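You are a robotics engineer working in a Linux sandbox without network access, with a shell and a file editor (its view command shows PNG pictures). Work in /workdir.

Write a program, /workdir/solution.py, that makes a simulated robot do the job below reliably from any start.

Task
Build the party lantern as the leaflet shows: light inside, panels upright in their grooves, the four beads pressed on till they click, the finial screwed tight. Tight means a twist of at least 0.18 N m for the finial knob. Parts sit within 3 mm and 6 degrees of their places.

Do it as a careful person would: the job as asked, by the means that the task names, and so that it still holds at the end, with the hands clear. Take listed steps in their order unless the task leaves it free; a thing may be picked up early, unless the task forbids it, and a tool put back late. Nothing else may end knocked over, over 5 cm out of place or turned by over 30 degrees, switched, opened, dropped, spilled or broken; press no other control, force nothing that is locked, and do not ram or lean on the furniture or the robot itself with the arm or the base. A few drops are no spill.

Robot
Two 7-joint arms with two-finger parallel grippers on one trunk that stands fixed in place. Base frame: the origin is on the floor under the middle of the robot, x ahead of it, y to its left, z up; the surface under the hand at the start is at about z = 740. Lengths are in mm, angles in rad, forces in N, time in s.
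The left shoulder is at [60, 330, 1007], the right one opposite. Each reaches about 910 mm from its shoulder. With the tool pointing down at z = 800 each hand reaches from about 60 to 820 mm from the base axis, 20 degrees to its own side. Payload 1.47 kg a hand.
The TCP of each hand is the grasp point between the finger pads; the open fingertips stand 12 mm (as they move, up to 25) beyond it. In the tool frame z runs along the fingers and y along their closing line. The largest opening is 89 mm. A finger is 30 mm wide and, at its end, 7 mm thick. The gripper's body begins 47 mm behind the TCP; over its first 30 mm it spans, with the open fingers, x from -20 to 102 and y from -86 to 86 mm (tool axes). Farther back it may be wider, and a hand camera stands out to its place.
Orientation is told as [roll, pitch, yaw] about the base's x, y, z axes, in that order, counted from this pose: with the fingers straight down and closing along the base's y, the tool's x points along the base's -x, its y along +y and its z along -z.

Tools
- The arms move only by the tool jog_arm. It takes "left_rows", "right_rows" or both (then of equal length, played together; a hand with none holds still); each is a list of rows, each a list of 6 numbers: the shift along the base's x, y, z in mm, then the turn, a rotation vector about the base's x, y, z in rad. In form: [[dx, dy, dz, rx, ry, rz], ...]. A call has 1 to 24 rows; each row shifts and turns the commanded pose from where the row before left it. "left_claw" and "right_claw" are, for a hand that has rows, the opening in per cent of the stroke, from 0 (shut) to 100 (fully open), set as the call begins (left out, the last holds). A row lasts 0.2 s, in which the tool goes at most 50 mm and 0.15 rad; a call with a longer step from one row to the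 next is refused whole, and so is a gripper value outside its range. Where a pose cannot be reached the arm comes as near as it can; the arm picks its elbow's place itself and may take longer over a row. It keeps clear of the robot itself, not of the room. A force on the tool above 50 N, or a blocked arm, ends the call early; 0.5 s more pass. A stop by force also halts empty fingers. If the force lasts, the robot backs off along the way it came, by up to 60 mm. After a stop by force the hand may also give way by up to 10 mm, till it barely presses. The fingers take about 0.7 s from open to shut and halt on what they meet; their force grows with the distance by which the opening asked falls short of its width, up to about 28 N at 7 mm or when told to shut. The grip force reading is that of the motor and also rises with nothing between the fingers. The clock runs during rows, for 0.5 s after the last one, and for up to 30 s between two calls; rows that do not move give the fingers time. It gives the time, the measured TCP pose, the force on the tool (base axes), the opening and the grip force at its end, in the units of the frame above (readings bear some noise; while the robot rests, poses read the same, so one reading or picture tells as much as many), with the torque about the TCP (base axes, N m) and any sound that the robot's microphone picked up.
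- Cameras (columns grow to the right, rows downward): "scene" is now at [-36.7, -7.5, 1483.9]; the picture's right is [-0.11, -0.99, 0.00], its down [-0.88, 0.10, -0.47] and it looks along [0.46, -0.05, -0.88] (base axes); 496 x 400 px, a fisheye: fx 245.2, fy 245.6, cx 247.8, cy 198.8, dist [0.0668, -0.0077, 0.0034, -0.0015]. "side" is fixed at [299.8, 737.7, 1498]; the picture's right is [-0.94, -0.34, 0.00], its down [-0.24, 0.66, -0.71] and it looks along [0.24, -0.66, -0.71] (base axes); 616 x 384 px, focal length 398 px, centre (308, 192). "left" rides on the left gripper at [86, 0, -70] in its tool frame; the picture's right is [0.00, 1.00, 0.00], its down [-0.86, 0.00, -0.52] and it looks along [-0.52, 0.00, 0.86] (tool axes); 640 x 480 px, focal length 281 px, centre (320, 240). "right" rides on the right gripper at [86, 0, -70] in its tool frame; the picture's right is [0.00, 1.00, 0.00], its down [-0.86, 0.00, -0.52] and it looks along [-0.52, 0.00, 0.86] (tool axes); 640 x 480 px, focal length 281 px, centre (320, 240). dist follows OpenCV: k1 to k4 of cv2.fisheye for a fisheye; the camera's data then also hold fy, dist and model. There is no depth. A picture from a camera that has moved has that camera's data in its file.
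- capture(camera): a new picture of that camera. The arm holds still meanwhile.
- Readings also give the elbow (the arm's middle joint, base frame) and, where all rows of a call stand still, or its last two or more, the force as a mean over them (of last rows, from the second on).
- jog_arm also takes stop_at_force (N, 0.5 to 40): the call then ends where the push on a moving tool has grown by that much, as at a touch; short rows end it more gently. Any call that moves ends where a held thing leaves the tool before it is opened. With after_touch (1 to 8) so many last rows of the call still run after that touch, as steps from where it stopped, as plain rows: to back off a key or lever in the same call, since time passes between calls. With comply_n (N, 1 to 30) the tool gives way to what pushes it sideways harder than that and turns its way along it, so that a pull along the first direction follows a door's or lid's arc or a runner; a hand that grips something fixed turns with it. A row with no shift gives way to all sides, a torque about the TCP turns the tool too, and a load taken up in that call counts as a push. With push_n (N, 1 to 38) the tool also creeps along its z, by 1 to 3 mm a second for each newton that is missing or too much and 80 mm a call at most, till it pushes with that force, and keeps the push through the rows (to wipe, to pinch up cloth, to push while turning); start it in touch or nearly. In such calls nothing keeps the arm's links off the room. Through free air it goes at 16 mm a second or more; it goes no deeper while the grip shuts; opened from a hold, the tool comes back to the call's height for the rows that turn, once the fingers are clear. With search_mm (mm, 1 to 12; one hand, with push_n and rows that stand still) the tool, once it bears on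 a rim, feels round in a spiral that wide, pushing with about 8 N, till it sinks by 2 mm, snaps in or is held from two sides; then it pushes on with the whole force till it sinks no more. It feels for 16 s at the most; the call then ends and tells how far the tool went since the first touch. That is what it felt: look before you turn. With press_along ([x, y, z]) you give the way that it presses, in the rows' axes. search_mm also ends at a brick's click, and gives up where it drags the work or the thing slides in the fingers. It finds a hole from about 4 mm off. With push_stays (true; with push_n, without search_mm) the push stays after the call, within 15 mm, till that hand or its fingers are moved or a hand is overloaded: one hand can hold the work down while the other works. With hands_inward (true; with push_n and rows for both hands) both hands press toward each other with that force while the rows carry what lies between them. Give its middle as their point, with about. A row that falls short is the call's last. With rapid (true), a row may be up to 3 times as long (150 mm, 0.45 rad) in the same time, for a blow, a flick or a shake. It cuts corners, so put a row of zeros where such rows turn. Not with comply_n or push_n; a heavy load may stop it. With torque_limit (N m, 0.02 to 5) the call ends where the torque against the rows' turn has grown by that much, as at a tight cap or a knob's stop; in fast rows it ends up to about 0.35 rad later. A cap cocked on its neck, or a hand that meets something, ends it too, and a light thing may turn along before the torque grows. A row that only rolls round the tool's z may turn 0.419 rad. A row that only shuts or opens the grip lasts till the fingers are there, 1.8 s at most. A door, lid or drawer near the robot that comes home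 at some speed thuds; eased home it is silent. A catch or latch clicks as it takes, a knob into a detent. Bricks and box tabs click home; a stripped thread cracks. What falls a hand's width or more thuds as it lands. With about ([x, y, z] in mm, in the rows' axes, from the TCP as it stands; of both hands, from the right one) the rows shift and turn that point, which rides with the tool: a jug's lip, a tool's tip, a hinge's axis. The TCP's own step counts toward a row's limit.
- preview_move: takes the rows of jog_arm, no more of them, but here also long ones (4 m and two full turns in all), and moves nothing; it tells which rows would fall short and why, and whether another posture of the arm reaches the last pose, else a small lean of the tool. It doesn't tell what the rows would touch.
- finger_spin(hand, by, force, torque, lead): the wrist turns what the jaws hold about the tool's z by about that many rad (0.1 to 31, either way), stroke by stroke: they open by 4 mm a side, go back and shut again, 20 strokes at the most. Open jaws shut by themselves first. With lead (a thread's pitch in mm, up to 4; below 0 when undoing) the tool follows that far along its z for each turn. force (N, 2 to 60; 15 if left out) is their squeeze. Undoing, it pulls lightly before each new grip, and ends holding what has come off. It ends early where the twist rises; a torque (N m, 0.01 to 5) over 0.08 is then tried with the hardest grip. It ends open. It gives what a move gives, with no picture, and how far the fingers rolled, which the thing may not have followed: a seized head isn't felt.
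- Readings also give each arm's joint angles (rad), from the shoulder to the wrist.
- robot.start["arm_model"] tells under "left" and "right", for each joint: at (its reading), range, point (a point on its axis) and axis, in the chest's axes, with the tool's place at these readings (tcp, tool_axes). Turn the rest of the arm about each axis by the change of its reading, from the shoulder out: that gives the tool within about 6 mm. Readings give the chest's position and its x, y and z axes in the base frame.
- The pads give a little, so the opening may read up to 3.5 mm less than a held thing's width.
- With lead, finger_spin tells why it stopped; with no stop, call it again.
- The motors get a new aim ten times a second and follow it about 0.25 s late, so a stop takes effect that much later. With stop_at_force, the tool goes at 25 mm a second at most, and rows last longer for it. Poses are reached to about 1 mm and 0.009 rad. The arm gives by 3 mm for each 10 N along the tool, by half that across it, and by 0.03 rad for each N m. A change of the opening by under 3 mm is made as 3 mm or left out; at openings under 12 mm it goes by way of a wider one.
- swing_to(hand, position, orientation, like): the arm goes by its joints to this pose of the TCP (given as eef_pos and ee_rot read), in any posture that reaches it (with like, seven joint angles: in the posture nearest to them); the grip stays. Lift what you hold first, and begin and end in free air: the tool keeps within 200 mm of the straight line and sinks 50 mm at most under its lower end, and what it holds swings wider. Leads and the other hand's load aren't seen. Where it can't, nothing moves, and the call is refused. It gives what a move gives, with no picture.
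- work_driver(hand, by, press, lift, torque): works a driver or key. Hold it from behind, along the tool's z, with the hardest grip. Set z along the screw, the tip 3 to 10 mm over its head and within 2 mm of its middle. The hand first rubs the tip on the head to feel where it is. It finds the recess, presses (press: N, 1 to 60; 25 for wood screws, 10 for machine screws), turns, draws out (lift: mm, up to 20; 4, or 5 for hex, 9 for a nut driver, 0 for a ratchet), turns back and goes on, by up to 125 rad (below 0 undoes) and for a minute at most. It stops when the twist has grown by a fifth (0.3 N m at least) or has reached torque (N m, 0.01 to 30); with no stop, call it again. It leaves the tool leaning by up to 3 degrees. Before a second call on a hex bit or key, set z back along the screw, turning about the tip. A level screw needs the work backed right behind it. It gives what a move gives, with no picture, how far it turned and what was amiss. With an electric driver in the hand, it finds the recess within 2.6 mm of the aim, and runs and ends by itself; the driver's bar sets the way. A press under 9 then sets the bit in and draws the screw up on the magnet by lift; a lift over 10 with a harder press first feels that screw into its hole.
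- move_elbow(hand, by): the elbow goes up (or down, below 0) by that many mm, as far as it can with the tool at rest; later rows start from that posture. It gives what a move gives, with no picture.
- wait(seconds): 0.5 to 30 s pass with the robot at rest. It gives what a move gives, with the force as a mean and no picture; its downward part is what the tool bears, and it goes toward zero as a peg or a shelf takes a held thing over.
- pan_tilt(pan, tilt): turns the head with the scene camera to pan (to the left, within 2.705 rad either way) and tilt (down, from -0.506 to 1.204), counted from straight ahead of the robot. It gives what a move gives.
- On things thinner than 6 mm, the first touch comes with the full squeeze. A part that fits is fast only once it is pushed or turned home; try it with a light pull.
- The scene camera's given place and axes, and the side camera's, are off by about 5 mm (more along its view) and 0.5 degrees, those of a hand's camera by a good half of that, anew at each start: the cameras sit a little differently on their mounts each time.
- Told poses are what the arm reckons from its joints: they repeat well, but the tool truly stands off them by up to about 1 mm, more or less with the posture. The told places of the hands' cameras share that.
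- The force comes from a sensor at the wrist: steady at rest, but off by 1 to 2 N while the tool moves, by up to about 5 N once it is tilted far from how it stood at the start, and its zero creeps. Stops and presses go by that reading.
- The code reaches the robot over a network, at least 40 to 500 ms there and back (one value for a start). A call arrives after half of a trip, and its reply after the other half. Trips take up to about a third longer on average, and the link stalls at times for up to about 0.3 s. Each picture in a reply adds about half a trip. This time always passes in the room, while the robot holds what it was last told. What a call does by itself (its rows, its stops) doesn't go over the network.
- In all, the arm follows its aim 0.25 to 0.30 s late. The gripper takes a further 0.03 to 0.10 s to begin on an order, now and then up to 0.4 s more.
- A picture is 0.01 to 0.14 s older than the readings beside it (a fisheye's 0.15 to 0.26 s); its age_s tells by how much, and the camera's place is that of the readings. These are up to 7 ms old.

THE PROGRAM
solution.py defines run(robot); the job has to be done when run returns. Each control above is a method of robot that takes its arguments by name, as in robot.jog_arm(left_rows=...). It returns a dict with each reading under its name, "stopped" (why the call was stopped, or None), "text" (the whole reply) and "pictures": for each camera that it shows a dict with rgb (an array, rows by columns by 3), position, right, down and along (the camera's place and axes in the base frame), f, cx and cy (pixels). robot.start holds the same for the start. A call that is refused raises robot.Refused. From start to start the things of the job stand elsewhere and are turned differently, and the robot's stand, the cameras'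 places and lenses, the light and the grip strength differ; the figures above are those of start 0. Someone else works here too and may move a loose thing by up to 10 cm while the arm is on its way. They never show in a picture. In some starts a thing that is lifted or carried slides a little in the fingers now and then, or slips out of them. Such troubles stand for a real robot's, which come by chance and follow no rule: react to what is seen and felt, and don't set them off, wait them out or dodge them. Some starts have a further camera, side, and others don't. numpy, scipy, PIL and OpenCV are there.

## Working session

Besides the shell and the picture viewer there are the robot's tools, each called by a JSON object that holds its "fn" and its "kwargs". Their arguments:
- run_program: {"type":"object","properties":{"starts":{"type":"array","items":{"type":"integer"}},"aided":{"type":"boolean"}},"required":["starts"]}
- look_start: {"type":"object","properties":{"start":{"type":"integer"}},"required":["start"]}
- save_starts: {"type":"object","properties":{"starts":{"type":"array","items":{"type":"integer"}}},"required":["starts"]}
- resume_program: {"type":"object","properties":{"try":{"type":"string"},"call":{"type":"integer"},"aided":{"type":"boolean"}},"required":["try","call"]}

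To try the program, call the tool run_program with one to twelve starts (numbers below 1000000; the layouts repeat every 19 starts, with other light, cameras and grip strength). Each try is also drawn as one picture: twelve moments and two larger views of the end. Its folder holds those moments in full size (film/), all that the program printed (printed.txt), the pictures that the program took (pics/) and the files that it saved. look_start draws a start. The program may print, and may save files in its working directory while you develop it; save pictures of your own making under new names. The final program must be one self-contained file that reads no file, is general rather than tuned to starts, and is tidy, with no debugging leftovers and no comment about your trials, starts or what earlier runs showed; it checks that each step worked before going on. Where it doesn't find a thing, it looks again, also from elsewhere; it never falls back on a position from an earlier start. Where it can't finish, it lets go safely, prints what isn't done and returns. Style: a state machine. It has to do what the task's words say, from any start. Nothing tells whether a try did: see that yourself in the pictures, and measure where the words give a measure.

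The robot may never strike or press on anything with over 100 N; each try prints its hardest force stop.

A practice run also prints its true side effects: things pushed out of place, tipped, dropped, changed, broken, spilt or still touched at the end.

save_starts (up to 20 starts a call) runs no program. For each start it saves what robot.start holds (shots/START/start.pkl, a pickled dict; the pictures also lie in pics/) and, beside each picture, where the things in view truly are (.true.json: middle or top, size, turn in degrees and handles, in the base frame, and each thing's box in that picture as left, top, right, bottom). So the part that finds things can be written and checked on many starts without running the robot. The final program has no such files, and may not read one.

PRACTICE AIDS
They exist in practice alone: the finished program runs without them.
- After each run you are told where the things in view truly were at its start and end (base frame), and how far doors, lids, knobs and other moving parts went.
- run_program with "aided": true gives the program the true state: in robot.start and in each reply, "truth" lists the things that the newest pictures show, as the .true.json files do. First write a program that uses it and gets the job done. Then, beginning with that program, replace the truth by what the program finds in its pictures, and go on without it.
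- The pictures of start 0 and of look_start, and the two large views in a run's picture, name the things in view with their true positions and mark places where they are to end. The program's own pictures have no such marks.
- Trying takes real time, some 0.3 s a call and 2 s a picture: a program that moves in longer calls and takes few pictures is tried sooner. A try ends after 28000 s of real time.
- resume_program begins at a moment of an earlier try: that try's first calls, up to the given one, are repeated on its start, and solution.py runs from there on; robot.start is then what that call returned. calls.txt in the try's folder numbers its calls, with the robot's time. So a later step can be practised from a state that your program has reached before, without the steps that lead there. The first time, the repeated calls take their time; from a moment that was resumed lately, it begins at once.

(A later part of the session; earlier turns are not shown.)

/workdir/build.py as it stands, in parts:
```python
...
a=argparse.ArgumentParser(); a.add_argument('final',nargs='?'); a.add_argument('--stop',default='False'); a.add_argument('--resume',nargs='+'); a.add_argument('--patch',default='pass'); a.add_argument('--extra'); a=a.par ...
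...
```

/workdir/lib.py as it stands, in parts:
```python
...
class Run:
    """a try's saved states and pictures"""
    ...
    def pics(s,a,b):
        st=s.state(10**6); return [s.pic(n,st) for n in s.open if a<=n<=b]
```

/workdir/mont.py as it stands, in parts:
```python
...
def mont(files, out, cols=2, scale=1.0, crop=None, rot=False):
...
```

```bash
cd /workdir && cat src/d_picture.py
```

```text
# ------------------------------------------------------------------ pictures

def tones_of(rgb):
    """How well each colour fits each of TONES, from 0 to 1, along a new first axis."""
    red, green, blue = (rgb[..., k] + 6.0 for k in range(3))
    a, b = np.log(red / green), np.log(green / blue)
    pale = ramp(a + b, 0.56, 0.4) * ramp(a, -0.15, -0.05)
    return np.stack([
        ramp(a, 0.6, 0.9) * ramp(a - b, 0.2, 0.5),
        ramp(a, 0.0, -0.3),
        np.maximum(ramp(b, 0.62, 0.92) * ramp(a, 0.85, 0.62), ramp(green, 252, 260) * ramp(b, 0.22, 0.42)),
        ramp(a - b, 0.04, 0.2) * ramp(a, 1.0, 0.75) * ramp(a, 0.15, 0.28) * ramp(green, 150, 120),
        pale * ramp(green, 85, 125),
        pale * ramp(green, 40, 60) * ramp(green, 235, 210),
        ramp(red, 125, 85) * ramp(np.abs(a) + np.abs(b), 0.6, 0.35),
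        np.ones_like(a)])       # a gleaming face mirrors any colour


class Picture:
    """A hand camera's picture with the tool's pose and the fingers' opening at that moment."""

    def __init__(self, shot, tool, mount, opening):
        self.rgb = np.asarray(shot["rgb"], np.float32)
        self.focal = float(shot["f"])
        self.centre = np.array([shot["cx"], shot["cy"]], float) - 0.5
        self.size = np.array(self.rgb.shape[1::-1])
        self.tool, self.mount, self.opening = tool, mount, opening
        self._tones = None

    @property
    def camera(self):
        return self.tool @ self.mount

    @property
    def tones(self):
        """The maps of TONES, each widened by a pixel."""
        if self._tones is None:
            maps = tones_of(cv2.GaussianBlur(self.rgb, (0, 0), 0.9))
            self._tones = np.array([cv2.dilate(m, np.ones((3, 3))) for m in maps], np.float16)
        return self._tones

    def pixels(self, local):
        """The pixels of points given in the camera's frame."""
        return self.centre + self.focal * local[..., :2] / np.maximum(local[..., 2:], 1.0)

    def shows(self, pixels, margin=3):
        return ((pixels >= margin) & (pixels <= self.size - 1 - margin)).all(-1)

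    def burnt_out(self, pixels):
        columns, rows = np.clip(pixels, 0, self.size - 1).round().astype(int).T
        return self.rgb[rows, columns, :2].min(1) > 248

    def hand(self):
        """The parts of the hand that are in the camera's view."""
        return [*hand_bodies(self.tool, self.opening)[:4], (CUFF, self.tool)]


def visible_edges(picture, shape, at, others):
    """The edge samples of the shape that the picture should show, with pixels and outward normals."""
    to_camera = inverse(picture.camera) @ at
    eye = inverse(to_camera)[:3, 3]
    edges = shape.edges
    view = eye - edges[:, :3]
    view /= np.linalg.norm(view, axis=1, keepdims=True)
    first, second = (view * edges[:, 6:9]).sum(1), (view * edges[:, 9:12]).sum(1)
    rim = edges[:, 13] > 0
    edges = edges[np.where(rim, first > 0.15, first * second < 0)]
    rim = edges[:, 13:] > 0
    local = apply(to_camera, edges[:, :3])
    pixels = picture.pixels(local)
    outward = np.where(rim, edges[:, 9:12], edges[:, 6:9] + edges[:, 9:12])
    tangents = picture.pixels(apply(to_camera, edges[:, :3] + 0.1 * edges[:, 3:6])) - pixels
    lengths = np.linalg.norm(tangents, axis=1)
    normals = tangents[:, ::-1] * (1, -1) / (lengths[:, None] + 1e-9)
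    side = picture.pixels(apply(to_camera, edges[:, :3] + 0.1 * outward)) - pixels
    normals *= np.sign((normals * side).sum(1))[:, None]
    good = picture.shows(pixels) & (local[:, 2] > 20) & (lengths * local[:, 2] > 0.02 * picture.focal)
    good &= ~(picture.burnt_out(pixels + 3 * normals) & picture.burnt_out(pixels - 3 * normals))
    lifted = edges[:, :3] + 0.3 * np.where(rim, edges[:, 6:9], outward)
    good[good] = ~shape.hides(eye, lifted[good])
    for other, there in others:
        if good.any():
            to_other = inverse(there) @ at
            good[good] = ~other.hides(apply(to_other, eye), apply(to_other, edges[good, :3]))
    chosen = np.flatnonzero(good)
    cells = np.round(pixels[chosen] / 2).astype(int) @ (1, 4096)
    chosen = chosen[np.unique(cells, return_index=True)[1]]
    return edges[chosen], pixels[chosen], normals[chosen]


def edge_profiles(picture, edges, pixels, normals, reach):
    """Steps along each edge's normal, with the colour's slope there and how clear an edge it is (0 to 1)."""
    steps = np.arange(-reach - 3, reach + 3.1, 0.5)
    profile = 0
    for side in (-1.0, 0.0, 1.0):
        spots = (pixels[:, None] + steps[None, :, None] * normals[:, None]
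                 + side * (normals[:, ::-1] * (1, -1))[:, None]).astype(np.float32)
        profile = profile + cv2.remap(picture.rgb, spots[..., 0], spots[..., 1], cv2.INTER_LINEAR,
                                      borderMode=cv2.BORDER_REPLICATE) / 3
    tone = tones_of(profile)[edges[:, 12].astype(int), np.arange(len(edges))]

    def mean(values, shifts):
        return sum(values[:, 5 + k:len(steps) - 5 + k] for k in shifts) / len(shifts)

    inside, outside = mean(tone, (-2, -3, -4, -5)), mean(tone, (2, 3, 4, 5))
    before, after = mean(profile, (-1, -2)), mean(profile, (1, 2))
    slope = np.linalg.norm((after - before) * (0.55, 0.75, 0.37), axis=2)
    contrast = np.linalg.norm(np.log((after + 12) / (before + 12)), axis=2)
    clear = (0.15 + 0.85 * inside) * contrast / (contrast + 0.25) * (0.55 + 0.45 * (inside - outside))
    peak = np.zeros_like(slope, bool)
    peak[:, 1:-1] = (slope[:, 1:-1] >= slope[:, :-2]) & (slope[:, 1:-1] > slope[:, 2:])
    return steps[5:-5], slope, clear * peak


def find_edges(picture, edges, pixels, normals, reach):
    """Seeks each edge along its normal; gives how far off it lies and how clear it is."""
    places, slope, clear = edge_profiles(picture, edges, pixels, normals, reach)
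    rows = np.arange(len(edges))
    best = (clear * np.exp(-0.5 * (places / reach) ** 2)).argmax(1).clip(1, len(places) - 2)
    left, top, right = (slope[rows, best + k] for k in (-1, 0, 1))
    fine = 0.25 * (left - right) / np.minimum(left - 2 * top + right, -1e-6)
    return places[best] + fine.clip(-0.25, 0.25), clear[rows, best]


def level_scores(picture, shape, at, others, poses):
    """For each of many poses near at, how well the edges that run across the picture show there."""
    edges, pixels, normals = visible_edges(picture, shape, at, others)
    level = np.flatnonzero(np.abs(normals[:, 1]) > 0.8)
    if len(level) < 4:
        return np.zeros(len(poses))
    edges, pixels, normals = (item[level[::len(level) // 30 + 1]] for item in (edges, pixels, normals))
    places, _, clear = edge_profiles(picture, edges, pixels, normals, 110)
    clear = cv2.dilate(np.float32(ramp(clear, 0.02, 0.2)), np.ones((1, 5)))
    views = inverse(picture.camera) @ poses
    local = np.einsum("nij,mj->nmi", views[:, :3, :3], edges[:, :3]) + views[:, None, :3, 3]
    steps = 2 * (((picture.pixels(local) - pixels) * normals).sum(2) - places[0])
    return clear[np.arange(len(edges)), steps.round().astype(int).clip(0, len(places) - 1)].mean(1)


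class Match:
    """The edges of one shape as they were found in one picture."""

    def __init__(self, picture, shape, at, others, reach):
        edges, pixels, self.normals = visible_edges(picture, shape, at, others)
        self.picture, self.points = picture, edges[:, :3]
        self.off, clear = np.zeros((2, 0))
        if len(edges):
            self.off, clear = find_edges(picture, edges, pixels, self.normals, reach)
        self.found = pixels + self.off[:, None] * self.normals
        self.weights = ramp(clear, 0.04, 0.3)

    def misses(self, to_camera):
        return ((self.picture.pixels(apply(to_camera, self.points)) - self.found) * self.normals).sum(1)


def solve(misses, weights, start, spread, scale, rounds=3):
    """Robust least squares for parameters that are expected within spread of zero."""
    values = np.array(start, float)
    probes = np.diag(np.minimum(spread, 1.0) * 1e-3)
    for _ in range(rounds):
        now = misses(values)
        slopes = np.array([(misses(values + p) - now) / p.sum() for p in probes]).T * spread
        firm = weights / (1 + (now / scale) ** 2)
        normal = slopes.T @ (slopes * firm[:, None]) + np.eye(len(values))
        values = values - spread * np.linalg.solve(normal, slopes.T @ (firm * now) + values / spread)
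    return values


def support_of(misses, weights):
    """The share of the edge samples that were found where they belong."""
    return float((ramp(np.abs(misses), 1.4, 0.5) * ramp(weights, 0, 0.3)).sum() / (len(misses) + 3))


class Fit:
    """A shape's pose fitted to pictures.

    spread tells how far each of its three shifts and three turns (in axes, about its
    middle) may be from the guess; others are the bodies that may hide it.
    """

    def __init__(self, shape, guess, pictures, spread, others=(), axes=np.eye(3), reaches=(8, 5, 3, 2)):
        spread = np.r_[spread, 0.2]         # the last: how much too large things look, in pixels
        values = np.zeros(7)
        start, back = guess @ pose(shape.middle), pose(-shape.middle)
        views = [inverse(picture.camera) for picture in pictures]

        def placed(v):
            return nudged(start, v, axes) @ back

        def misses(v):
            at = placed(v)
            return np.concatenate([m.misses(view @ at) for m, view in zip(matches, views)]) + v[6]

        for reach in reaches:
            matches = [Match(p, shape, placed(values), [*others, *p.hand()], reach) for p in pictures]
            weights = np.concatenate([m.weights for m in matches])
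            values = solve(misses, weights, values, spread, 0.3 * reach)
        self.pose, self.count = placed(values), len(weights)
        self.support = support_of(misses(values), weights)
        level = np.concatenate([np.abs(m.normals[:, 1]) > 0.6 for m in matches])
        self.level_support = support_of(misses(values)[level], 0.3 * weights[level])   # clear edges across the picture


def calibrate(pictures, base):
    """Fits the camera's mount to the open fingers and to views of the base from several sides.

    The pictures get the new mount.  Gives the base's pose and the least support of any picture.
    """
    told = pictures[0].mount
    spread = np.array([4, 4, 6, 0.008, 0.008, 0.008, 6, 6, 0.7, 0.001, 0.001, 0.05, 0.2])
    values = np.zeros(len(spread))
    sights = [(picture, BASE.shape, None) for picture in pictures]
    sights += [(picture, FINGER, at) for picture in pictures for at in finger_poses(picture.tool, picture.opening)]

    def adopt(v):
        for picture in pictures:
            picture.mount = nudged(told, v, told[:3, :3])
        return [nudged(base, v[6:]) if at is None else at for _, _, at in sights]

    def misses(v):
        return [m.misses(inverse(m.picture.camera) @ at) + v[12] for m, at in zip(matches, adopt(v))]

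    for used, reaches in ((sights[:len(pictures)], (18, 14, 10, 6, 4)), (sights, (9, 7, 5, 4, 3, 2, 2))):
        for reach in reaches:
            matches = [Match(picture, shape, at, [] if shape is FINGER else picture.hand(), reach)
                       for (picture, shape, _), at in zip(used, adopt(values))]
            weights = np.concatenate([m.weights for m in matches])
            values = solve(lambda v: np.concatenate(misses(v)), weights, values, spread, 0.3 * reach, 2)
    supports = [support_of(miss, m.weights) for miss, m in zip(misses(values), matches)]
    return nudged(base, values[6:]), min(supports[:len(pictures)] + [np.mean(supports[len(pictures):])])


def outlines(picture, to_camera, shape):
    """For each of the shape's solids: its outline in the picture, the depth beyond which it hides, and its tone."""
    solids = [(apply(to_camera, hull), np.max if np.ptp(hull[:, 2]) <= PLATE else np.mean, tone)
              for hull, tone in zip(shape.hulls, shape.tones)]
    return [(cv2.convexHull(picture.pixels(local).round().astype(np.int32)), float(depth(local[:, 2])), tone)
            for local, depth, tone in solids if local[:, 2].min() > 5]


class Evidence:
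    """What pictures say for a kind of thing at a place, leaving out what known bodies explain."""

    def __init__(self, pictures, bodies):
        self.views = [(p, inverse(p.camera), *self.cover(p, [*bodies, *p.hand()])) for p in pictures]

    @staticmethod
    def cover(picture, bodies):
        """For each pixel, the depth and the tone of the nearest known solid."""
        depth = np.full(picture.rgb.shape[:2], np.inf, np.float32)
        tones = np.full(picture.rgb.shape[:2], -1, np.int16)
        to_camera = inverse(picture.camera)
        solids = [solid for shape, at in bodies for solid in outlines(picture, to_camera @ at, shape)]
        for outline, distance, tone in sorted(solids, key=lambda solid: -solid[1]):
            for layer, value in ((depth, distance), (tones, TONES.index(tone))):
                cv2.fillConvexPoly(layer, outline, value)
                cv2.polylines(layer, [outline], True, value, 3)
        return depth, tones

    def scores(self, signs, spots):
        """For each spot, how well the marks show around it (up to 1)."""
        tones, weights = signs[:, 3].astype(int), signs[:, 4]
        shown, seen = np.zeros((2, len(spots), len(signs)), np.float32)
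        for picture, to_camera, depth, covering in self.views:
            local = apply(to_camera, spots)[:, None] + signs[:, :3] @ to_camera[:3, :3].T
            pixels = picture.pixels(local)
            valid = picture.shows(pixels) & (local[..., 2] > 30) & (local[..., 2] < 620)
            u, v = np.moveaxis((pixels * valid[..., None]).round().astype(int), -1, 0)
            valid &= (depth[v, u] > local[..., 2]) & (covering[v, u] != tones)
            shown += picture.tones[tones, v, u] * valid
            seen += valid
        own, foreign = np.maximum(weights, 0), np.minimum(weights, 0)
        return shown @ own / (seen @ own + 0.15 * own.sum()) + shown @ foreign / (seen @ (weights < 0) + 1)

    def score(self, kind, at):
        """How well the marks show in this pose, but for those that are above or below a part that lies."""
        signs = np.c_[kind.marks[:, :3] @ at[:3, :3].T, kind.marks[:, 3:]]
        if tilt_of(at) > 1:
            signs = signs[(signs[:, 4] > 0) | (np.abs(kind.marks[:, :2] @ at[2, :2]) < 10)]
        return float(self.scores(signs, at[None, :3, 3])[0])

    def search(self, kind, spots, least=0.4, most=6):
        """Rough poses of the kind resting on some of the spots, the likeliest first."""
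        found = []
        for rest, headings in kind.rests:
            signs = np.c_[apply(rest, kind.marks[:, :3]), kind.marks[:, 3:]]
            core = self.scores(signs[(signs[:, 4] > 0) & (np.hypot(*signs[:, :2].T) <= kind.core)], spots)
            likely = spots[np.argsort(-core)[:min(1500, int((core > 0.3).sum()))]]
            table = np.array([self.scores(np.c_[signs[:, :3] @ turn(Z * yaw).T, signs[:, 3:]], likely)
                              for yaw in headings])
            found += [(table[k, i], upright(likely[i], headings[k]) @ rest, likely[i])
                      for i, k in enumerate(table.argmax(0)) if table[k, i] > least]
        best = []
        for score, at, spot in sorted(found, key=lambda item: -item[0]):
            if len(best) < most and all(np.linalg.norm(spot - other) > 14 for _, other in best):
                best.append((at, spot))
        return [at for at, _ in best]


class Patches:
    """The patch of gold around a point in each picture, leaving out what known bodies explain."""

    def __init__(self, evidence, point):
        self.views, gold = [], TONES.index("gold")
        for picture, to_camera, depth, covering in evidence.views:
            local = apply(to_camera, point)
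            centre, reach = picture.pixels(local), 44 * picture.focal / max(local[2], 30)
            if 30 < local[2] < 480 and picture.shows(centre, reach / 2):
                low = np.maximum(centre - reach, 0).astype(np.int32)
                crop = np.s_[low[1]:int(centre[1] + reach), low[0]:int(centre[0] + reach)]
                free = (depth[crop] > local[2]) & (covering[crop] != gold)
                labels = cv2.connectedComponents(np.uint8((picture.tones[gold][crop] > 0.5) & free))[1]
                near = np.hypot(*(np.indices(free.shape).T - (centre - low)[::-1]).T) < reach / 5
                patch = np.isin(labels, labels[near & (labels > 0)])
                if patch.any():
                    self.views.append((picture, to_camera, low, free, patch))

    def compare(self, shape, at):
        """How alike the shape's outlines and the patches are (0 to 1), and the shift that centres it on them."""
        likeness, slopes, misses = [], [np.diag([0.05, 0.05, 0.3])], [np.zeros(3)]
        for picture, to_camera, low, free, patch in self.views:
            drawn = np.zeros(free.shape, np.uint8)
            for outline, _, _ in outlines(picture, to_camera @ at, shape):
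                cv2.fillConvexPoly(drawn, outline - low, 1)
            drawn = (drawn > 0) & free
            likeness.append((drawn & patch).sum() / (drawn | patch).sum())
            if drawn.any():
                local = apply(to_camera @ at, shape.middle)
                miss = (np.argwhere(patch).mean(0) - np.argwhere(drawn).mean(0))[::-1] * local[2] / picture.focal
                firm = likeness[-1] + 0.1
                slopes.append(firm * (to_camera[:2, :3] - np.outer(local[:2] / local[2], to_camera[2, :3])))
                misses.append(firm * miss)
        return np.mean(likeness or [0.0]), np.linalg.lstsq(np.vstack(slopes), np.concatenate(misses), rcond=None)[0]

    def centred(self, shape, at):
        for _ in range(2):
            at = shifted(at, self.compare(shape, at)[1])
        return at
```

```bash
cd /workdir && python3 lg.py 019_start57 0 100000 -g 'TROUBLE|found|inspected|plan' | tail -22; python3 lg.py 019_start73 0 100000 -g 'TROUBLE|found|inspected|plan|checked' | tail -25; cat runs/019_start73/printed.txt
```

```text
174  plan panel left 1.89 lean 0.00 0.00 (462.8,424.5,825.5 y-87.8 t0.0) (488.4,139.3,845.3 y91.7 t0.1) ok
196  plan panel left 0.35 lean 0.00 0.00 (402.9,422.2,825.5 y92.2 t0.0) (544.9,85.6,845.6 y-178.3 t0.1) ok
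223  plan top frame left 0.60 lean 0.00 0.00 (639.7,-41.2,774.2 y91.6 t0.0) (542.1,194.4,896.4 y-178.3 t0.1) ok
242  plan bead left 3.73 lean 0.00 0.40 (446.7,374.7,776.5 y-145.5 t0.0) (604.6,197.6,911.1 y-178.5 t0.1) ok
252  TROUBLE the left arm was stopped: stopped in row 10 (left hand): the held thing left the tool; the commanded pose is now the measured one
256  found bead (491.9,220.9,758.0 y68.2 t90.0) 0.92
258  plan bead left 2.78 lean 10.00 0.60 (424.3,229.9,779.5 y-162.9 t10.0) (601.0,197.5,914.2 y-178.5 t10.1) ok
278  plan bead left 1.67 lean 0.00 0.00 (352.2,304.5,776.5 y-162.7 t0.0) (487.0,194.9,910.2 y-178.4 t0.1) ok
315  inspected bead (490.9,221.3,758.0 y63.5 t90.0) 0.93 0.82 headroom 0.00
319  inspected bead (331.8,376.6,749.0 y156.7 t90.0) 0.79 0.87 headroom -4.50
321  plan bead left 14.85 lean 90.00 0.40 (315.1,380.8,767.0 y-0.4 t0.0) (624.6,8.8,776.8 y-120.0 t63.1) ok
346  inspected bead (625.1,15.8,749.0 y1.5 t0.0) 0.94 0.88 headroom 0.00
348  plan bead left 2.87 lean 10.00 0.20 (623.5,12.7,778.2 y-118.5 t10.0) (487.5,82.6,912.2 y-133.6 t10.0) ok
377  TROUBLE there is no way to take the bead
383  inspected bead (490.9,221.2,758.0 y66.0 t90.0) 0.85 0.77 headroom 0.00
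383  TROUBLE there is no way to take the bead
389  inspected bead (491.0,221.2,758.0 y65.9 t90.0) 0.87 0.77 headroom 0.00
389  TROUBLE there is no way to take the bead
395  inspected bead (490.9,221.1,758.0 y65.0 t90.0) 0.89 0.74 headroom 0.00
395  TROUBLE there is no way to take the bead
401  inspected bead (490.7,221.3,758.0 y65.0 t90.0) 0.88 0.76 headroom 0.00
401  TROUBLE there is no way to take the bead
130  plan panel left 1.90 lean 0.00 0.00 (638.4,368.4,825.5 y-91.2 t0.0) (636.1,81.0,844.0 y-91.5 t0.1) ok
151  checked (0.0,-0.0,0.8 y-0.3 t0.5) 0.98 158
153  plan panel left 1.83 lean 0.00 0.00 (578.4,369.7,825.5 y-91.2 t0.0) (581.9,137.3,843.9 y178.5 t0.1) ok
163  TROUBLE the left arm was stopped: stopped in row 16 (left hand): the held thing left the tool; the commanded pose is now the measured one
171  plan panel left 1.82 lean 0.00 0.00 (518.4,371.0,825.5 y88.8 t0.0) (581.9,137.3,843.9 y178.5 t0.1) ok
198  checked (0.0,0.0,0.9 y0.2 t0.3) 0.89 151
200  plan panel left 0.39 lean 0.00 0.00 (458.4,372.2,825.5 y-91.2 t0.0) (526.0,85.2,844.1 y87.9 t0.1) ok
221  checked (0.1,0.0,-0.1 y-0.3 t0.1) 0.98 153
223  found panel (585.5,179.0,749.0 y-2.4 t0.0) 0.94
225  plan panel left 9.10 lean 10.00 5.30 (582.1,179.1,854.2 y177.6 t10.0) (575.8,28.8,873.2 y178.0 t10.1) ok
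229  found panel (652.3,183.9,753.9 y125.4 t9.3) 0.53
243  found panel (588.1,178.5,749.0 y177.9 t0.0) 0.86
245  plan panel left 9.17 lean 10.00 5.30 (584.7,178.7,854.2 y177.9 t10.0) (575.8,28.8,873.2 y178.0 t10.1) ok
249  found panel (644.6,194.5,752.1 y126.0 t7.1) 0.55
259  found panel (621.2,103.7,769.0 y90.0 t0.0) 0.55
265  found panel (589.3,173.3,749.0 y-2.1 t0.0) 0.92
265  TROUBLE there is no way to take the panel
277  found panel (577.1,179.8,749.0 y-2.0 t0.0) 0.93
279  plan panel left 9.06 lean 10.00 5.30 (573.7,179.9,854.2 y178.0 t10.0) (575.8,28.8,873.2 y178.0 t10.1) ok
283  found panel (631.7,213.1,752.9 y126.7 t4.3) 0.52
297  found panel (588.1,178.5,749.0 y178.0 t0.0) 0.86
299  plan panel left 9.18 lean 10.00 5.30 (584.7,178.6,854.2 y178.0 t10.0) (575.8,28.8,873.2 y178.0 t10.1) ok
307  found panel (583.5,178.2,749.0 y-2.2 t0.0) 0.87
309  plan panel left 9.21 lean 10.00 5.30 (580.2,178.3,854.2 y177.8 t10.0) (575.8,28.8,873.2 y178.0 t10.1) ok
313  found panel (647.2,191.2,753.0 y125.7 t8.1) 0.52
carry: the left arm was stopped: stopped in row 16 (left hand): the held thing left the tool; the commanded pose is now the measured one
choose: there is no way to take the panel
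Not done: panel (1), top frame (1), bead (4), large roof (1), small roof (1), finial (1)
```

View /workdir/runs/019_start73/film.png

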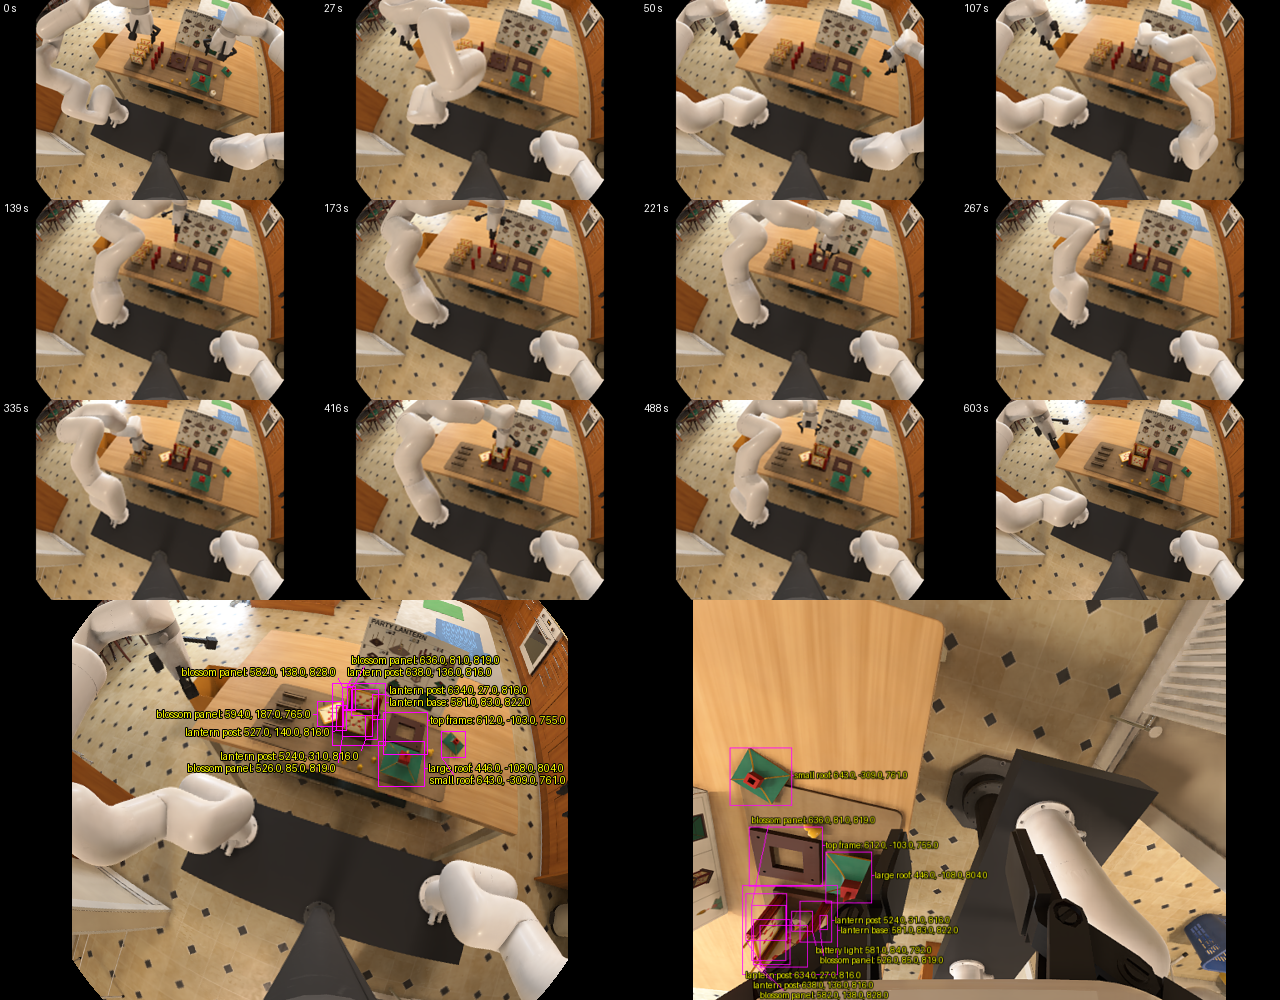

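```bash
cd /workdir && cat t20.py && python3 t20.py | cut -c1-200
```

```text
import glob,re
for f in sorted(glob.glob('runs/0*/log.txt')):
    L=open(f).read().split('\n'); st=None; t0=None
    for i,l in enumerate(L):
        if l.startswith('=='): st=l.split(); 
        if 'left_claw=0.00' in l or 'right_claw=0.00' in l:
            m=re.search(r'-> t([\d.]+)',l)
            if m: t0=float(m[1])
        if 'left the tool' in l and 'jog_arm' in l:
            m=re.search(r'-> t([\d.]+) (\[.*?\])',l)
            print(f.split('/')[1],st[1],' '.join(st[10:-3]),'after %.1f s'%(float(m[1])-t0),m[2],re.search(r'row \d+',l)[0],re.search(r'x\d+',l)[0])
011_start10 carry panel after 7.3 s [572.4 205.3 1014.9] row 13 x24
011_start11 grasp post after 3.0 s [539.2 152.7 903.1] row 1 x1
011_start13 carry top frame after 4.6 s [640.5 -169.8 949.1] row 4 x16
011_start13 grasp top frame after 2.1 s [640.6 -172.7 802.5] row 2 x2
011_start16 grasp top frame after 2.9 s [676.1 -75.6 820.5] row 1 x1
011_start8 grasp small roof after 2.3 s [622.8 -334.6 807.5] row 2 x2
014_start28 grasp small roof after 1.6 s [597.2 -337.5 815.7] row 2 x2
014_start30 carry bead after 9.8 s [318.7 28.1 834.0] row 5 x5
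014_start31 carry large roof after 5.9 s [448.2 -83.0 1012.6] row 7 x13
014_start32 carry bead after 5.8 s [466.5 83.4 955.8] row 10 x10
017_start26 relocate top frame after 11.8 s [402.5 149.1 1089.0] row 9 x19
017_start35 carry top frame after 4.6 s [656.3 -93.5 945.5] row 6 x24
017_start48 carry bead after 9.1 s [682.8 -150.7 972.7] row 24 x24
018_start14 carry panel after 3.4 s [350.3 311.6 925.8] row 1 x24
018_start9 seat panel after 36.0 s [438.4 -0.7 933.6] row 1 x5
019_start57 carry bead after 5.9 s [585.7 218.9 945.3] row 10 x11
019_start61 carry finial after 7.7 s [527.6 -284.0 1052.6] row 18 x24
019_start73 carry panel after 6.9 s [580.5 163.8 1012.5] row 16 x18
```

```bash
cd /workdir && python3 lg.py 019_start73 153 226 -w 230
```

```text
# 019_start73
 plan panel left 1.83 lean 0.00 0.00 (578.4,369.7,825.5 y-91.2 t0.0) (581.9,137.3,843.9 y178.5 t0.1) ok
== approach call 153 clock 296 real 1516 cpu 71 panel 11 tries 0
154 L[-58.1 289.3 -11.2 -0.002 -0.002 0.007]x13 c20.22 -> t300.9 [576.9 369.4 895.5] [-0.002 -0.002 -1.6] F[-0.1 -0.4 -0.3] T[0.04 0 0.02] o17.9
 track panel (579.5,368.9,748.9 y88.2 t0.0) 0.87 146 moved 1.39
== grasp call 155 clock 301 real 1525 cpu 72 panel 11 tries 1
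156 L[1.1 -0.769 -0 0 -0 -0.009]x1 -> t302.1 [577.8 368.9 895.5] [-0.002 -0.002 -1.6] F[-0.1 -0.4 -0.2] T[0.04 0.01 0.03] o17.9
157 L[0 0 -69.8 0 0 0]x5 saf=6 -> t306.0 [577.7 368.6 825.4] [-0.002 0 -1.6] F[0.1 -0.2 -0.4] T[0.02 0.01 0.03] o17.9
 track panel (579.4,369.2,748.5 y88.2 t0.0) 0.90 250 moved 0.26
159 L[0 0 0 0 0 0]x1 c0.00 -> t307.7 [578.1 368.5 825.8] [0 -0.002 -1.6] F[0.6 -0.5 -0.4] T[0.04 -0.05 0.07] o3.6
160 L[0 0 28.0 0 0 0]x2 saf=20 -> t309.5 [578.2 368.7 853.1] [0 0 -1.6] F[0.5 -0.2 -0.7] T[0.01 -0.04 0.05] o3.6
161 L[0 0 41.8 0 0 0]x1 -> t310.5 [577.9 368.0 895.0] [-0.002 0 -1.6] F[0.1 -0.5 -0.5] T[0.07 0.02 0] o3.6
 held (-0.1,0.1,79.2 y0.3 t0.2) 0.56 0.13 271
== carry call 162 clock 310 real 1571 cpu 72 panel 11 tries 1
163 L[2.1 -231.4 118.0 0 0 -1.6]x18 -> t314.6 [580.5 163.8 1012.5] [-0.003 -0.003 -3.0] F[0.2 -0.2 -0.5] T[0.02 0.04 0.02] o0.0 STOP stopped in row 16 (left hand): the held thing left the tool; the comma TEXT heard: thud
 TROUBLE the left arm was stopped: stopped in row 16 (left hand): the held thing left the tool; the commanded pose is now the measured one
== recover call 163 clock 315 real 1590 cpu 72 panel 11 tries 2
164 L[0 0 0 0 0 0]x1 c20.22 -> t315.8 [580.5 163.9 1012.6] [-0.004 -0.004 -3.0] F[0.1 -0.1 -0.3] T[-0.01 0.02 0.02] o17.9
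165 L[0 0 55.0 0 0 0]x2 -> t317.1 [580.4 163.6 1068.0] [-0.002 -0.004 -3.0] F[-0.5 -0.3 -0.2] T[0.04 -0.06 0] o17.9
== choose call 165 clock 317 real 1602 cpu 72 panel 11 tries 2
== search call 165 clock 317 real 1602 cpu 72 panel 11 tries 2
166 L[32.5 5.0 -123.7 -0.003 -0.003 0.002]x5 c100.00 -> t318.8 [613.6 168.3 945.7] [-0.002 -0.002 -3.0] F[0.1 -0.2 0.3] T[0.02 0.01 0.03] o88.5
168 L[-29.1 -37.6 -1.9 0 0 -1.6]x14 c100.00 -> t323.4 [583.9 130.9 942.0] [-0.002 -0.003 1.7] F[0 0 -0.1] T[-0.03 0.02 0.03] o88.5
== choose call 169 clock 323 real 1620 cpu 73 panel 11 tries 2
 plan panel left 1.82 lean 0.00 0.00 (518.4,371.0,825.5 y88.8 t0.0) (581.9,137.3,843.9 y178.5 t0.1) ok
== approach call 171 clock 323 real 1625 cpu 74 panel 11 tries 2
172 L[-66.2 239.1 -46.7 0 -0 -0.121]x9 c20.22 -> t327.8 [517.9 370.5 895.8] [0 0.002 1.6] F[0.4 -0.2 -0.3] T[0.02 0.06 0.02] o18.5
 track panel (519.4,370.0,748.9 y88.1 t0.0) 0.90 197 moved 1.43
== grasp call 173 clock 328 real 1632 cpu 74 panel 11 tries 3
174 L[1.0 -0.993 -0 0 0 -0.012]x1 -> t329.1 [519.4 369.6 895.9] [-0.002 0 1.5] F[0 -0.2 -0.1] T[0.01 0 0.04] o18.5
175 L[0 0 -69.8 0 0 0]x5 saf=6 -> t333.1 [518.5 369.4 825.5] [0 0 1.5] F[0.1 -0.4 -0.5] T[0.05 0.03 0.04] o18.5
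 track panel (519.3,369.6,748.4 y88.1 t0.0) 0.80 263 moved 0.36
177 L[0 0 0 0 0 0]x1 c0.00 -> t334.9 [518.5 369.4 825.7] [-0.002 0 1.5] F[0.3 -0.4 -0.5] T[0.03 0.06 0.03] o3.6
178 L[0 0 28.0 0 0 0]x2 saf=20 -> t336.8 [518.9 369.6 854.0] [-0.002 0 1.5] F[-0.1 -0.2 -0.3] T[0.02 -0.01 0.01] o3.6
179 L[0 0 41.8 0 -0 0]x1 -> t338.5 [518.7 369.4 893.9] [0 0 1.5] F[-0.2 -0.3 -0.5] T[0.04 -0.03 0.02] o3.6
 held (-0.8,0.1,78.8 y0.2 t0.0) 0.83 0.37 266
== carry call 180 clock 338 real 1675 cpu 74 panel 11 tries 3
181 L[63.3 -232.6 119.9 -0 -0 1.6]x18 -> t344.0 [582.3 136.4 1015.0] [-0.002 0.002 3.1] F[0.1 -0.4 -0.4] T[0.04 0.02 0.04] o3.6
182 L[0 0 -35.0 -0 -0 -0]x1 saf=6 -> t346.1 [582.5 137.0 980.6] [-0.002 0.002 3.1] F[0.1 -0.3 -0.2] T[0.03 0.03 0.03] o3.6
== line_up call 182 clock 346 real 1699 cpu 74 panel 11 tries 3
 held (-1.1,-0.0,79.4 y0.0 t0.3) 0.71 0.42 270
 slid (-1.8,-0.0,84.3 y0.0 t1.7) 0.74 0.65 278
 lantern (580.3,82.4,747.6 y-1.6 t0.2) 0.77 965
 error [0.985 -0.521 5.3 -0.775 30.3 -2.8]
184 L[3.5 0 5.2 0 0.03 0]x1 -> t348.2 [586.1 137.0 986.0] [-0.002 -0.028 3.1] F[0.1 -0.2 -0.3] T[-0.01 0.02 0.03] o3.6
185 L[0 -0.664 0 0 0 0]x1 -> t349.2 [586.0 136.9 985.9] [-0.002 -0.026 3.1] F[0.3 -0.2 -0.4] T[0 0.06 0.03] o3.6
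186 L[0 -0.56 0 0 0 0]x1 -> t350.1 [586.3 136.0 985.8] [-0.002 -0.026 3.1] F[0.3 0 -0.3] T[-0.04 0.05 0.02] o3.6
187 L[-0.585 0 0 0 0 0]x1 -> t351.0 [585.1 135.7 986.1] [-0.002 -0.026 3.1] F[0.2 -0.1 -0.5] T[0 0.04 0.02] o3.6
 settled [0.615 0.64 -0.224 -2.1 3.4 -3.3]
 held (-1.7,-0.0,84.0 y0.1 t1.6) 0.72 0.49 281
 lantern (580.4,82.5,747.5 y-1.6 t0.1) 0.80 952
 error [0.114 1.0 -0.422 -0.181 2.4 -1.9]
189 L[0 1.0 -0 -0 -0 0]x1 -> t353.0 [585.0 136.8 986.0] [-0.002 -0.026 3.1] F[0.2 -0.2 -0.3] T[0.01 0.03 0.03] o3.6
 settled [0.429 -0.295 -0.494 -2.0 2.6 -2.3]
== enter call 189 clock 353 real 1727 cpu 76 panel 11 tries 3
190 L[0 0 -24.0 0 0 0]x24 saf=3 -> t358.6 [585.4 136.8 961.6] [-0.002 -0.026 3.1] F[0.4 -0.4 -0.2] T[0.05 0.05 0.03] o3.6
191 L[0 0 -24.0 0 0 0]x24 saf=3 -> t363.0 [585.1 136.6 945.8] [-0.002 -0.028 3.1] F[0.1 0 -0.2] T[-0.02 0.03 0.03] o3.6 STOP stopped in row 19 (left hand): the force on the tool changed by as muc
 crept [0 0] 94.30 [0.1 0 -0.2] [-0.02 0.03 0.03]
192 L[0 0 -7.0 0 0 0]x7 saf=3 -> t364.4 [585.0 136.6 945.6] [-0.002 -0.026 3.1] F[0.1 -0.1 -0.2] T[-0.01 0.02 0.02] o3.6 STOP stopped in row 4 (left hand): the force on the tool changed by as much
 crept [0 0] 94.09 [0.1 -0.1 -0.2] [-0.01 0.02 0.02]
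193 L[-1.3 0.036 4.0 0 0 0]x3 -> t365.8 [583.9 137.3 950.2] [-0.002 -0.026 3.1] F[0.1 -0.4 -0.3] T[0.03 0.04 0.02] o3.6
194 L[0 0 -12.0 0 0 0]x12 saf=3 -> t368.9 [583.4 136.5 937.4] [-0.002 -0.026 3.1] F[0 -0.4 -0.5] T[0.05 0.01 0.02] o3.6
 crept [1.3 0] 85.89 [0 -0.4 -0.5] [0.05 0.01 0.02]
== seat call 194 clock 369 real 1797 cpu 76 panel 11 tries 3
195 L[0 0 -88.4 0 0 0]x6 saf=6 -> t373.8 [583.9 136.7 853.4] [0 -0.024 3.1] F[-0.5 -0.3 -0.4] T[0.02 -0.01 0.02] o3.6 STOP stopped in row 6 (left hand): the force on the tool changed by as much
 lowered 1.89 [-0.5 -0.3 -0.4]
== release call 195 clock 374 real 1832 cpu 76 panel 11 tries 3
196 L[0 0 0 0 0 0]x1 c20.22 -> t374.9 [584.0 136.7 853.4] [0 -0.024 3.1] F[-0.1 -0.3 -0.3] T[0.01 0 0.02] o17.9
197 L[0 0 55.0 0 0 0]x2 -> t376.9 [584.4 136.7 908.2] [-0.003 -0.031 3.1] F[-0.1 -0.1 -0.4] T[0 -0.02 0.01] o17.9
== check call 197 clock 377 real 1843 cpu 76 panel 11 tries 3
 lantern (580.7,83.2,747.4 y-2.1 t0.1) 0.78 1192
 checked (0.0,0.0,0.9 y0.2 t0.3) 0.89 151
== tick_off call 198 clock 377 real 1845 cpu 76 panel 11 tries 3
== choose call 198 clock 377 real 1845 cpu 76 panel 10 tries 0
 plan panel left 0.39 lean 0.00 0.00 (458.4,372.2,825.5 y-91.2 t0.0) (526.0,85.2,844.1 y87.9 t0.1) ok
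== approach call 200 clock 377 real 1847 cpu 76 panel 10 tries 0
201 L[-126.1 234.9 -13.0 0.018 -0.024 1.6]x18 c20.22 -> t383.0 [457.7 371.5 895.1] [0.002 -0.008 -1.6] F[0.1 -0.3 -0.2] T[0.02 0.02 0.01] o17.9
 track panel (459.7,372.8,748.9 y88.1 t0.0) 0.94 205 moved 1.40
== grasp call 202 clock 383 real 1856 cpu 76 panel 10 tries 1
203 L[1.3 0.537 -0 0 0 -0.011]x1 -> t384.2 [460.1 372.4 895.6] [0.002 -0.009 -1.6] F[-0.2 -0.3 -0.3] T[0.03 -0.04 0.02] o17.9
204 L[0 0 -69.8 0 0 0]x5 saf=6 -> t388.1 [459.3 372.1 826.0] [0.002 -0.009 -1.6] F[0.2 -0.1 -0.3] T[-0.02 0.04 0.01] o17.9
 track panel (459.3,373.0,748.4 y88.1 t0.0) 0.94 251 moved 0.42
206 L[0 0 0 0 0 0]x1 c0.00 -> t389.8 [459.2 372.1 825.9] [0.002 -0.009 -1.6] F[0.1 -0.3 -0.1] T[0 0.05 0.02] o3.6
207 L[0 0 28.0 0 0 0]x2 saf=20 -> t391.6 [459.0 372.3 854.0] [0.002 -0.009 -1.6] F[0.2 -0.1 -0.7] T[-0.01 0.05 0.01] o3.6
208 L[0 0 41.8 0 0 -0]x1 -> t393.4 [458.6 372.0 894.7] [0.002 -0.009 -1.6] F[0 -0.1 -0.4] T[0.01 0 0.03] o3.6
 held (0.1,-0.1,77.7 y0.1 t0.2) 0.87 0.43 269
== carry call 209 clock 393 real 1897 cpu 76 panel 10 tries 1
210 L[53.0 -230.0 118.9 -0 -0 -2.5]x24 -> t399.2 [513.2 141.8 1014.1] [0 -0.008 2.1] F[0.2 0.1 -0.5] T[-0.04 0.05 0.02] o3.6
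211 L[13.3 -57.5 0 -0 -0 -0.603]x6 -> t401.2 [526.5 84.5 1014.3] [0.002 -0.005 1.5] F[0.4 -0.4 -0.4] T[0.03 0.07 0.02] o3.6
212 L[0 0 -35.0 -0 0 0]x1 saf=6 -> t404.1 [526.8 84.7 979.3] [0.002 -0.005 1.5] F[0.3 -0.1 -0.6] T[-0.01 0.05 0.03] o3.6
== line_up call 212 clock 404 real 1940 cpu 76 panel 10 tries 1
 held (0.2,-0.1,78.7 y0.1 t0.5) 0.88 0.70 272
 lantern (581.4,83.8,747.8 y-2.0 t0.0) 0.71 883
 error [-0.74 -0.105 1.1 -4.6 -1.8 2.8]
214 L[-0.74 0 0 0 0 0]x1 -> t405.5 [526.7 84.7 979.2] [0.002 -0.005 1.5] F[0.2 0.1 -0.4] T[-0.03 0.05 0.03] o3.6
215 L[-0.671 0 0 0 0 0]x1 -> t406.4 [525.5 84.3 979.4] [0.002 -0.005 1.5] F[0.3 -0.3 -0.5] T[0.01 0.05 0.01] o3.6
 settled [0.529 0.356 1.1 -5.1 -1.8 3.2]
== enter call 215 clock 406 real 1951 cpu 76 panel 10 tries 1
216 L[0 0 -24.0 0 0 0]x24 saf=3 -> t411.9 [525.7 84.5 955.7] [0.002 -0.005 1.5] F[0.2 0 -0.3] T[-0.03 0.04 0.01] o3.6
217 L[0 0 -17.0 0 0 0]x17 saf=3 -> t416.1 [525.9 84.4 938.5] [0.004 -0.005 1.5] F[0.3 -0.1 -0.2] T[-0.01 0.05 0.03] o3.6
 crept [0 0] 92.01 [0.3 -0.1 -0.2] [-0.01 0.05 0.03]
== seat call 217 clock 416 real 1991 cpu 76 panel 10 tries 1
218 L[0 0 -94.5 0 0 0]x6 saf=6 -> t420.9 [525.9 84.0 845.7] [0.004 -0.007 1.5] F[-0.2 -0.3 2.4] T[0.15 0.07 0.02] o3.6
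 lowered -0.79 [-0.2 -0.3 2.4]
== release call 218 clock 421 real 2033 cpu 76 panel 10 tries 1
219 L[0 0 0 0 0 0]x1 c20.22 -> t422.1 [524.9 84.6 843.7] [0.004 -0.007 1.5] F[0.4 -0.3 -0.2] T[0.02 0.07 0.01] o17.9
220 L[0 0 55.0 0 0 0]x2 -> t423.2 [525.0 84.3 898.8] [0.002 -0.007 1.5] F[0.1 -0.2 -0.5] T[0.02 0.03 0.02] o17.9
== check call 220 clock 423 real 2053 cpu 76 panel 10 tries 1
 lantern (581.3,83.5,747.9 y-2.0 t0.1) 0.61 1088
 checked (0.1,0.0,-0.1 y-0.3 t0.1) 0.98 153
== tick_off call 221 clock 423 real 2055 cpu 77 panel 10 tries 1
== choose call 221 clock 423 real 2055 cpu 77 panel 9 tries 0
== search call 221 clock 423 real 2055 cpu 77 panel 9 tries 0
222 L[-1.5 -19.8 15.3 -0 0 0]x4 c100.00 -> t425.2 [524.1 64.5 914.8] [0.004 -0.009 1.5] F[0.2 -0.2 -0.1] T[-0.01 0.04 0.02] o88.8
 found panel (585.5,179.0,749.0 y-2.4 t0.0) 0.94
== choose call 223 clock 425 real 2061 cpu 77 panel 9 tries 0
 plan panel left 9.10 lean 10.00 5.30 (582.1,179.1,854.2 y177.6 t10.0) (575.8,28.8,873.2 y178.0 t10.1) ok
== approach call 225 clock 425 real 2072 cpu 80 panel 9 tries 0
226 L[57.1 113.6 -14.8 -0.144 -0.168 1.6]x15 c20.22 -> t433.3 [580.8 177.4 899.5] [0.003 0.168 3.1] F[0.2 -0.3 0] T[0.04 0.04 0.01] o17.6
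```

```bash
cd /workdir && cat > t18.py <<'EOF'
from lib import *
r=Run('019_start73'); ps=r.pics(166,230)
print([(p.n) for p in ps])
ims=[]
for p in ps:
    if p.n in (167,169,223,227,229):
        ims.append(np.ascontiguousarray((255*(p.rgb/255)**0.7).astype('u1')[::-1,::-1]))
mont(ims[:4],'v/a.png',2)
EOF
python3 t18.py; cat mont.py; cat build.py
```

```text
[167, 169, 173, 176, 180, 183, 188, 198, 202, 205, 209, 213, 221, 223, 227, 229]
import sys, numpy as np, cv2
from PIL import Image
def mont(files, out, cols=2, scale=1.0, crop=None, rot=False):
    ims=[]
    for f in files:
        im=np.array(Image.open(f).convert('RGB')) if isinstance(f,str) else f
        if crop: im=im[crop[1]:crop[3],crop[0]:crop[2]]
        if rot: im=im[::-1,::-1]
        im=cv2.resize(np.ascontiguousarray(im),None,fx=scale,fy=scale,interpolation=cv2.INTER_CUBIC if scale>=1 else cv2.INTER_AREA)
        if isinstance(f,str): cv2.putText(im,f[-28:],(3,14),0,0.45,(255,255,0),1)
        ims.append(im)
    h=max(i.shape[0] for i in ims); w=max(i.shape[1] for i in ims)
    rows=(len(ims)+cols-1)//cols
    M=np.zeros((rows*h,cols*w,3),np.uint8)
    for k,i in enumerate(ims):
        M[(k//cols)*h:(k//cols)*h+i.shape[0],(k%cols)*w:(k%cols)*w+i.shape[1]]=i
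    Image.fromarray(M).save(out)
if __name__=='__main__':
    import argparse
    a=argparse.ArgumentParser(); a.add_argument('out'); a.add_argument('files',nargs='+'); a.add_argument('-c',type=int,default=2); a.add_argument('-s',type=float,default=1); a.add_argument('--crop',type=int,nargs=4); a.add_argument('-r',action='store_true')
    a=a.parse_args(); mont(a.files,a.out,a.c,a.s,a.crop,a.r)
"""build.py [final] [--stop EXPR] [--resume RUN CALL [STATE]] [--patch CODE]"""
import glob,sys,argparse,pickle,base64
a=argparse.ArgumentParser(); a.add_argument('final',nargs='?'); a.add_argument('--stop',default='False'); a.add_argument('--resume',nargs='+'); a.add_argument('--patch',default='pass'); a.add_argument('--extra'); a=a.parse_args()
s=''.join(open(f).read() for f in sorted(glob.glob('/workdir/src/[a-y]_*.py')))
if a.final: s=''.join(l for l in s.splitlines(True) if not l.rstrip().endswith('#dev'))
else:
    s+=open('/workdir/src/z_dev.py').read()+f'def STOP(b): return {a.stop}\ndef PATCH(b):\n    {a.patch}\n'
    if a.resume:
        S=pickle.load(open(f'/workdir/runs/{a.resume[0]}/states.pkl','rb')); k=[k for k in S if k[0]==int(a.resume[1]) and (len(a.resume)<3 or k[1]==a.resume[2])][0]; print(k)
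        s+=f'RESUME=({k[0]},{base64.b64encode(S[k])!r})\n'
    else: s+='RESUME=None\n'
    if a.extra: s+=open(a.extra).read()
compile(s,'solution.py','exec'); open('/workdir/solution.py','w').write(s); print(len(s.splitlines()),'lines')
```

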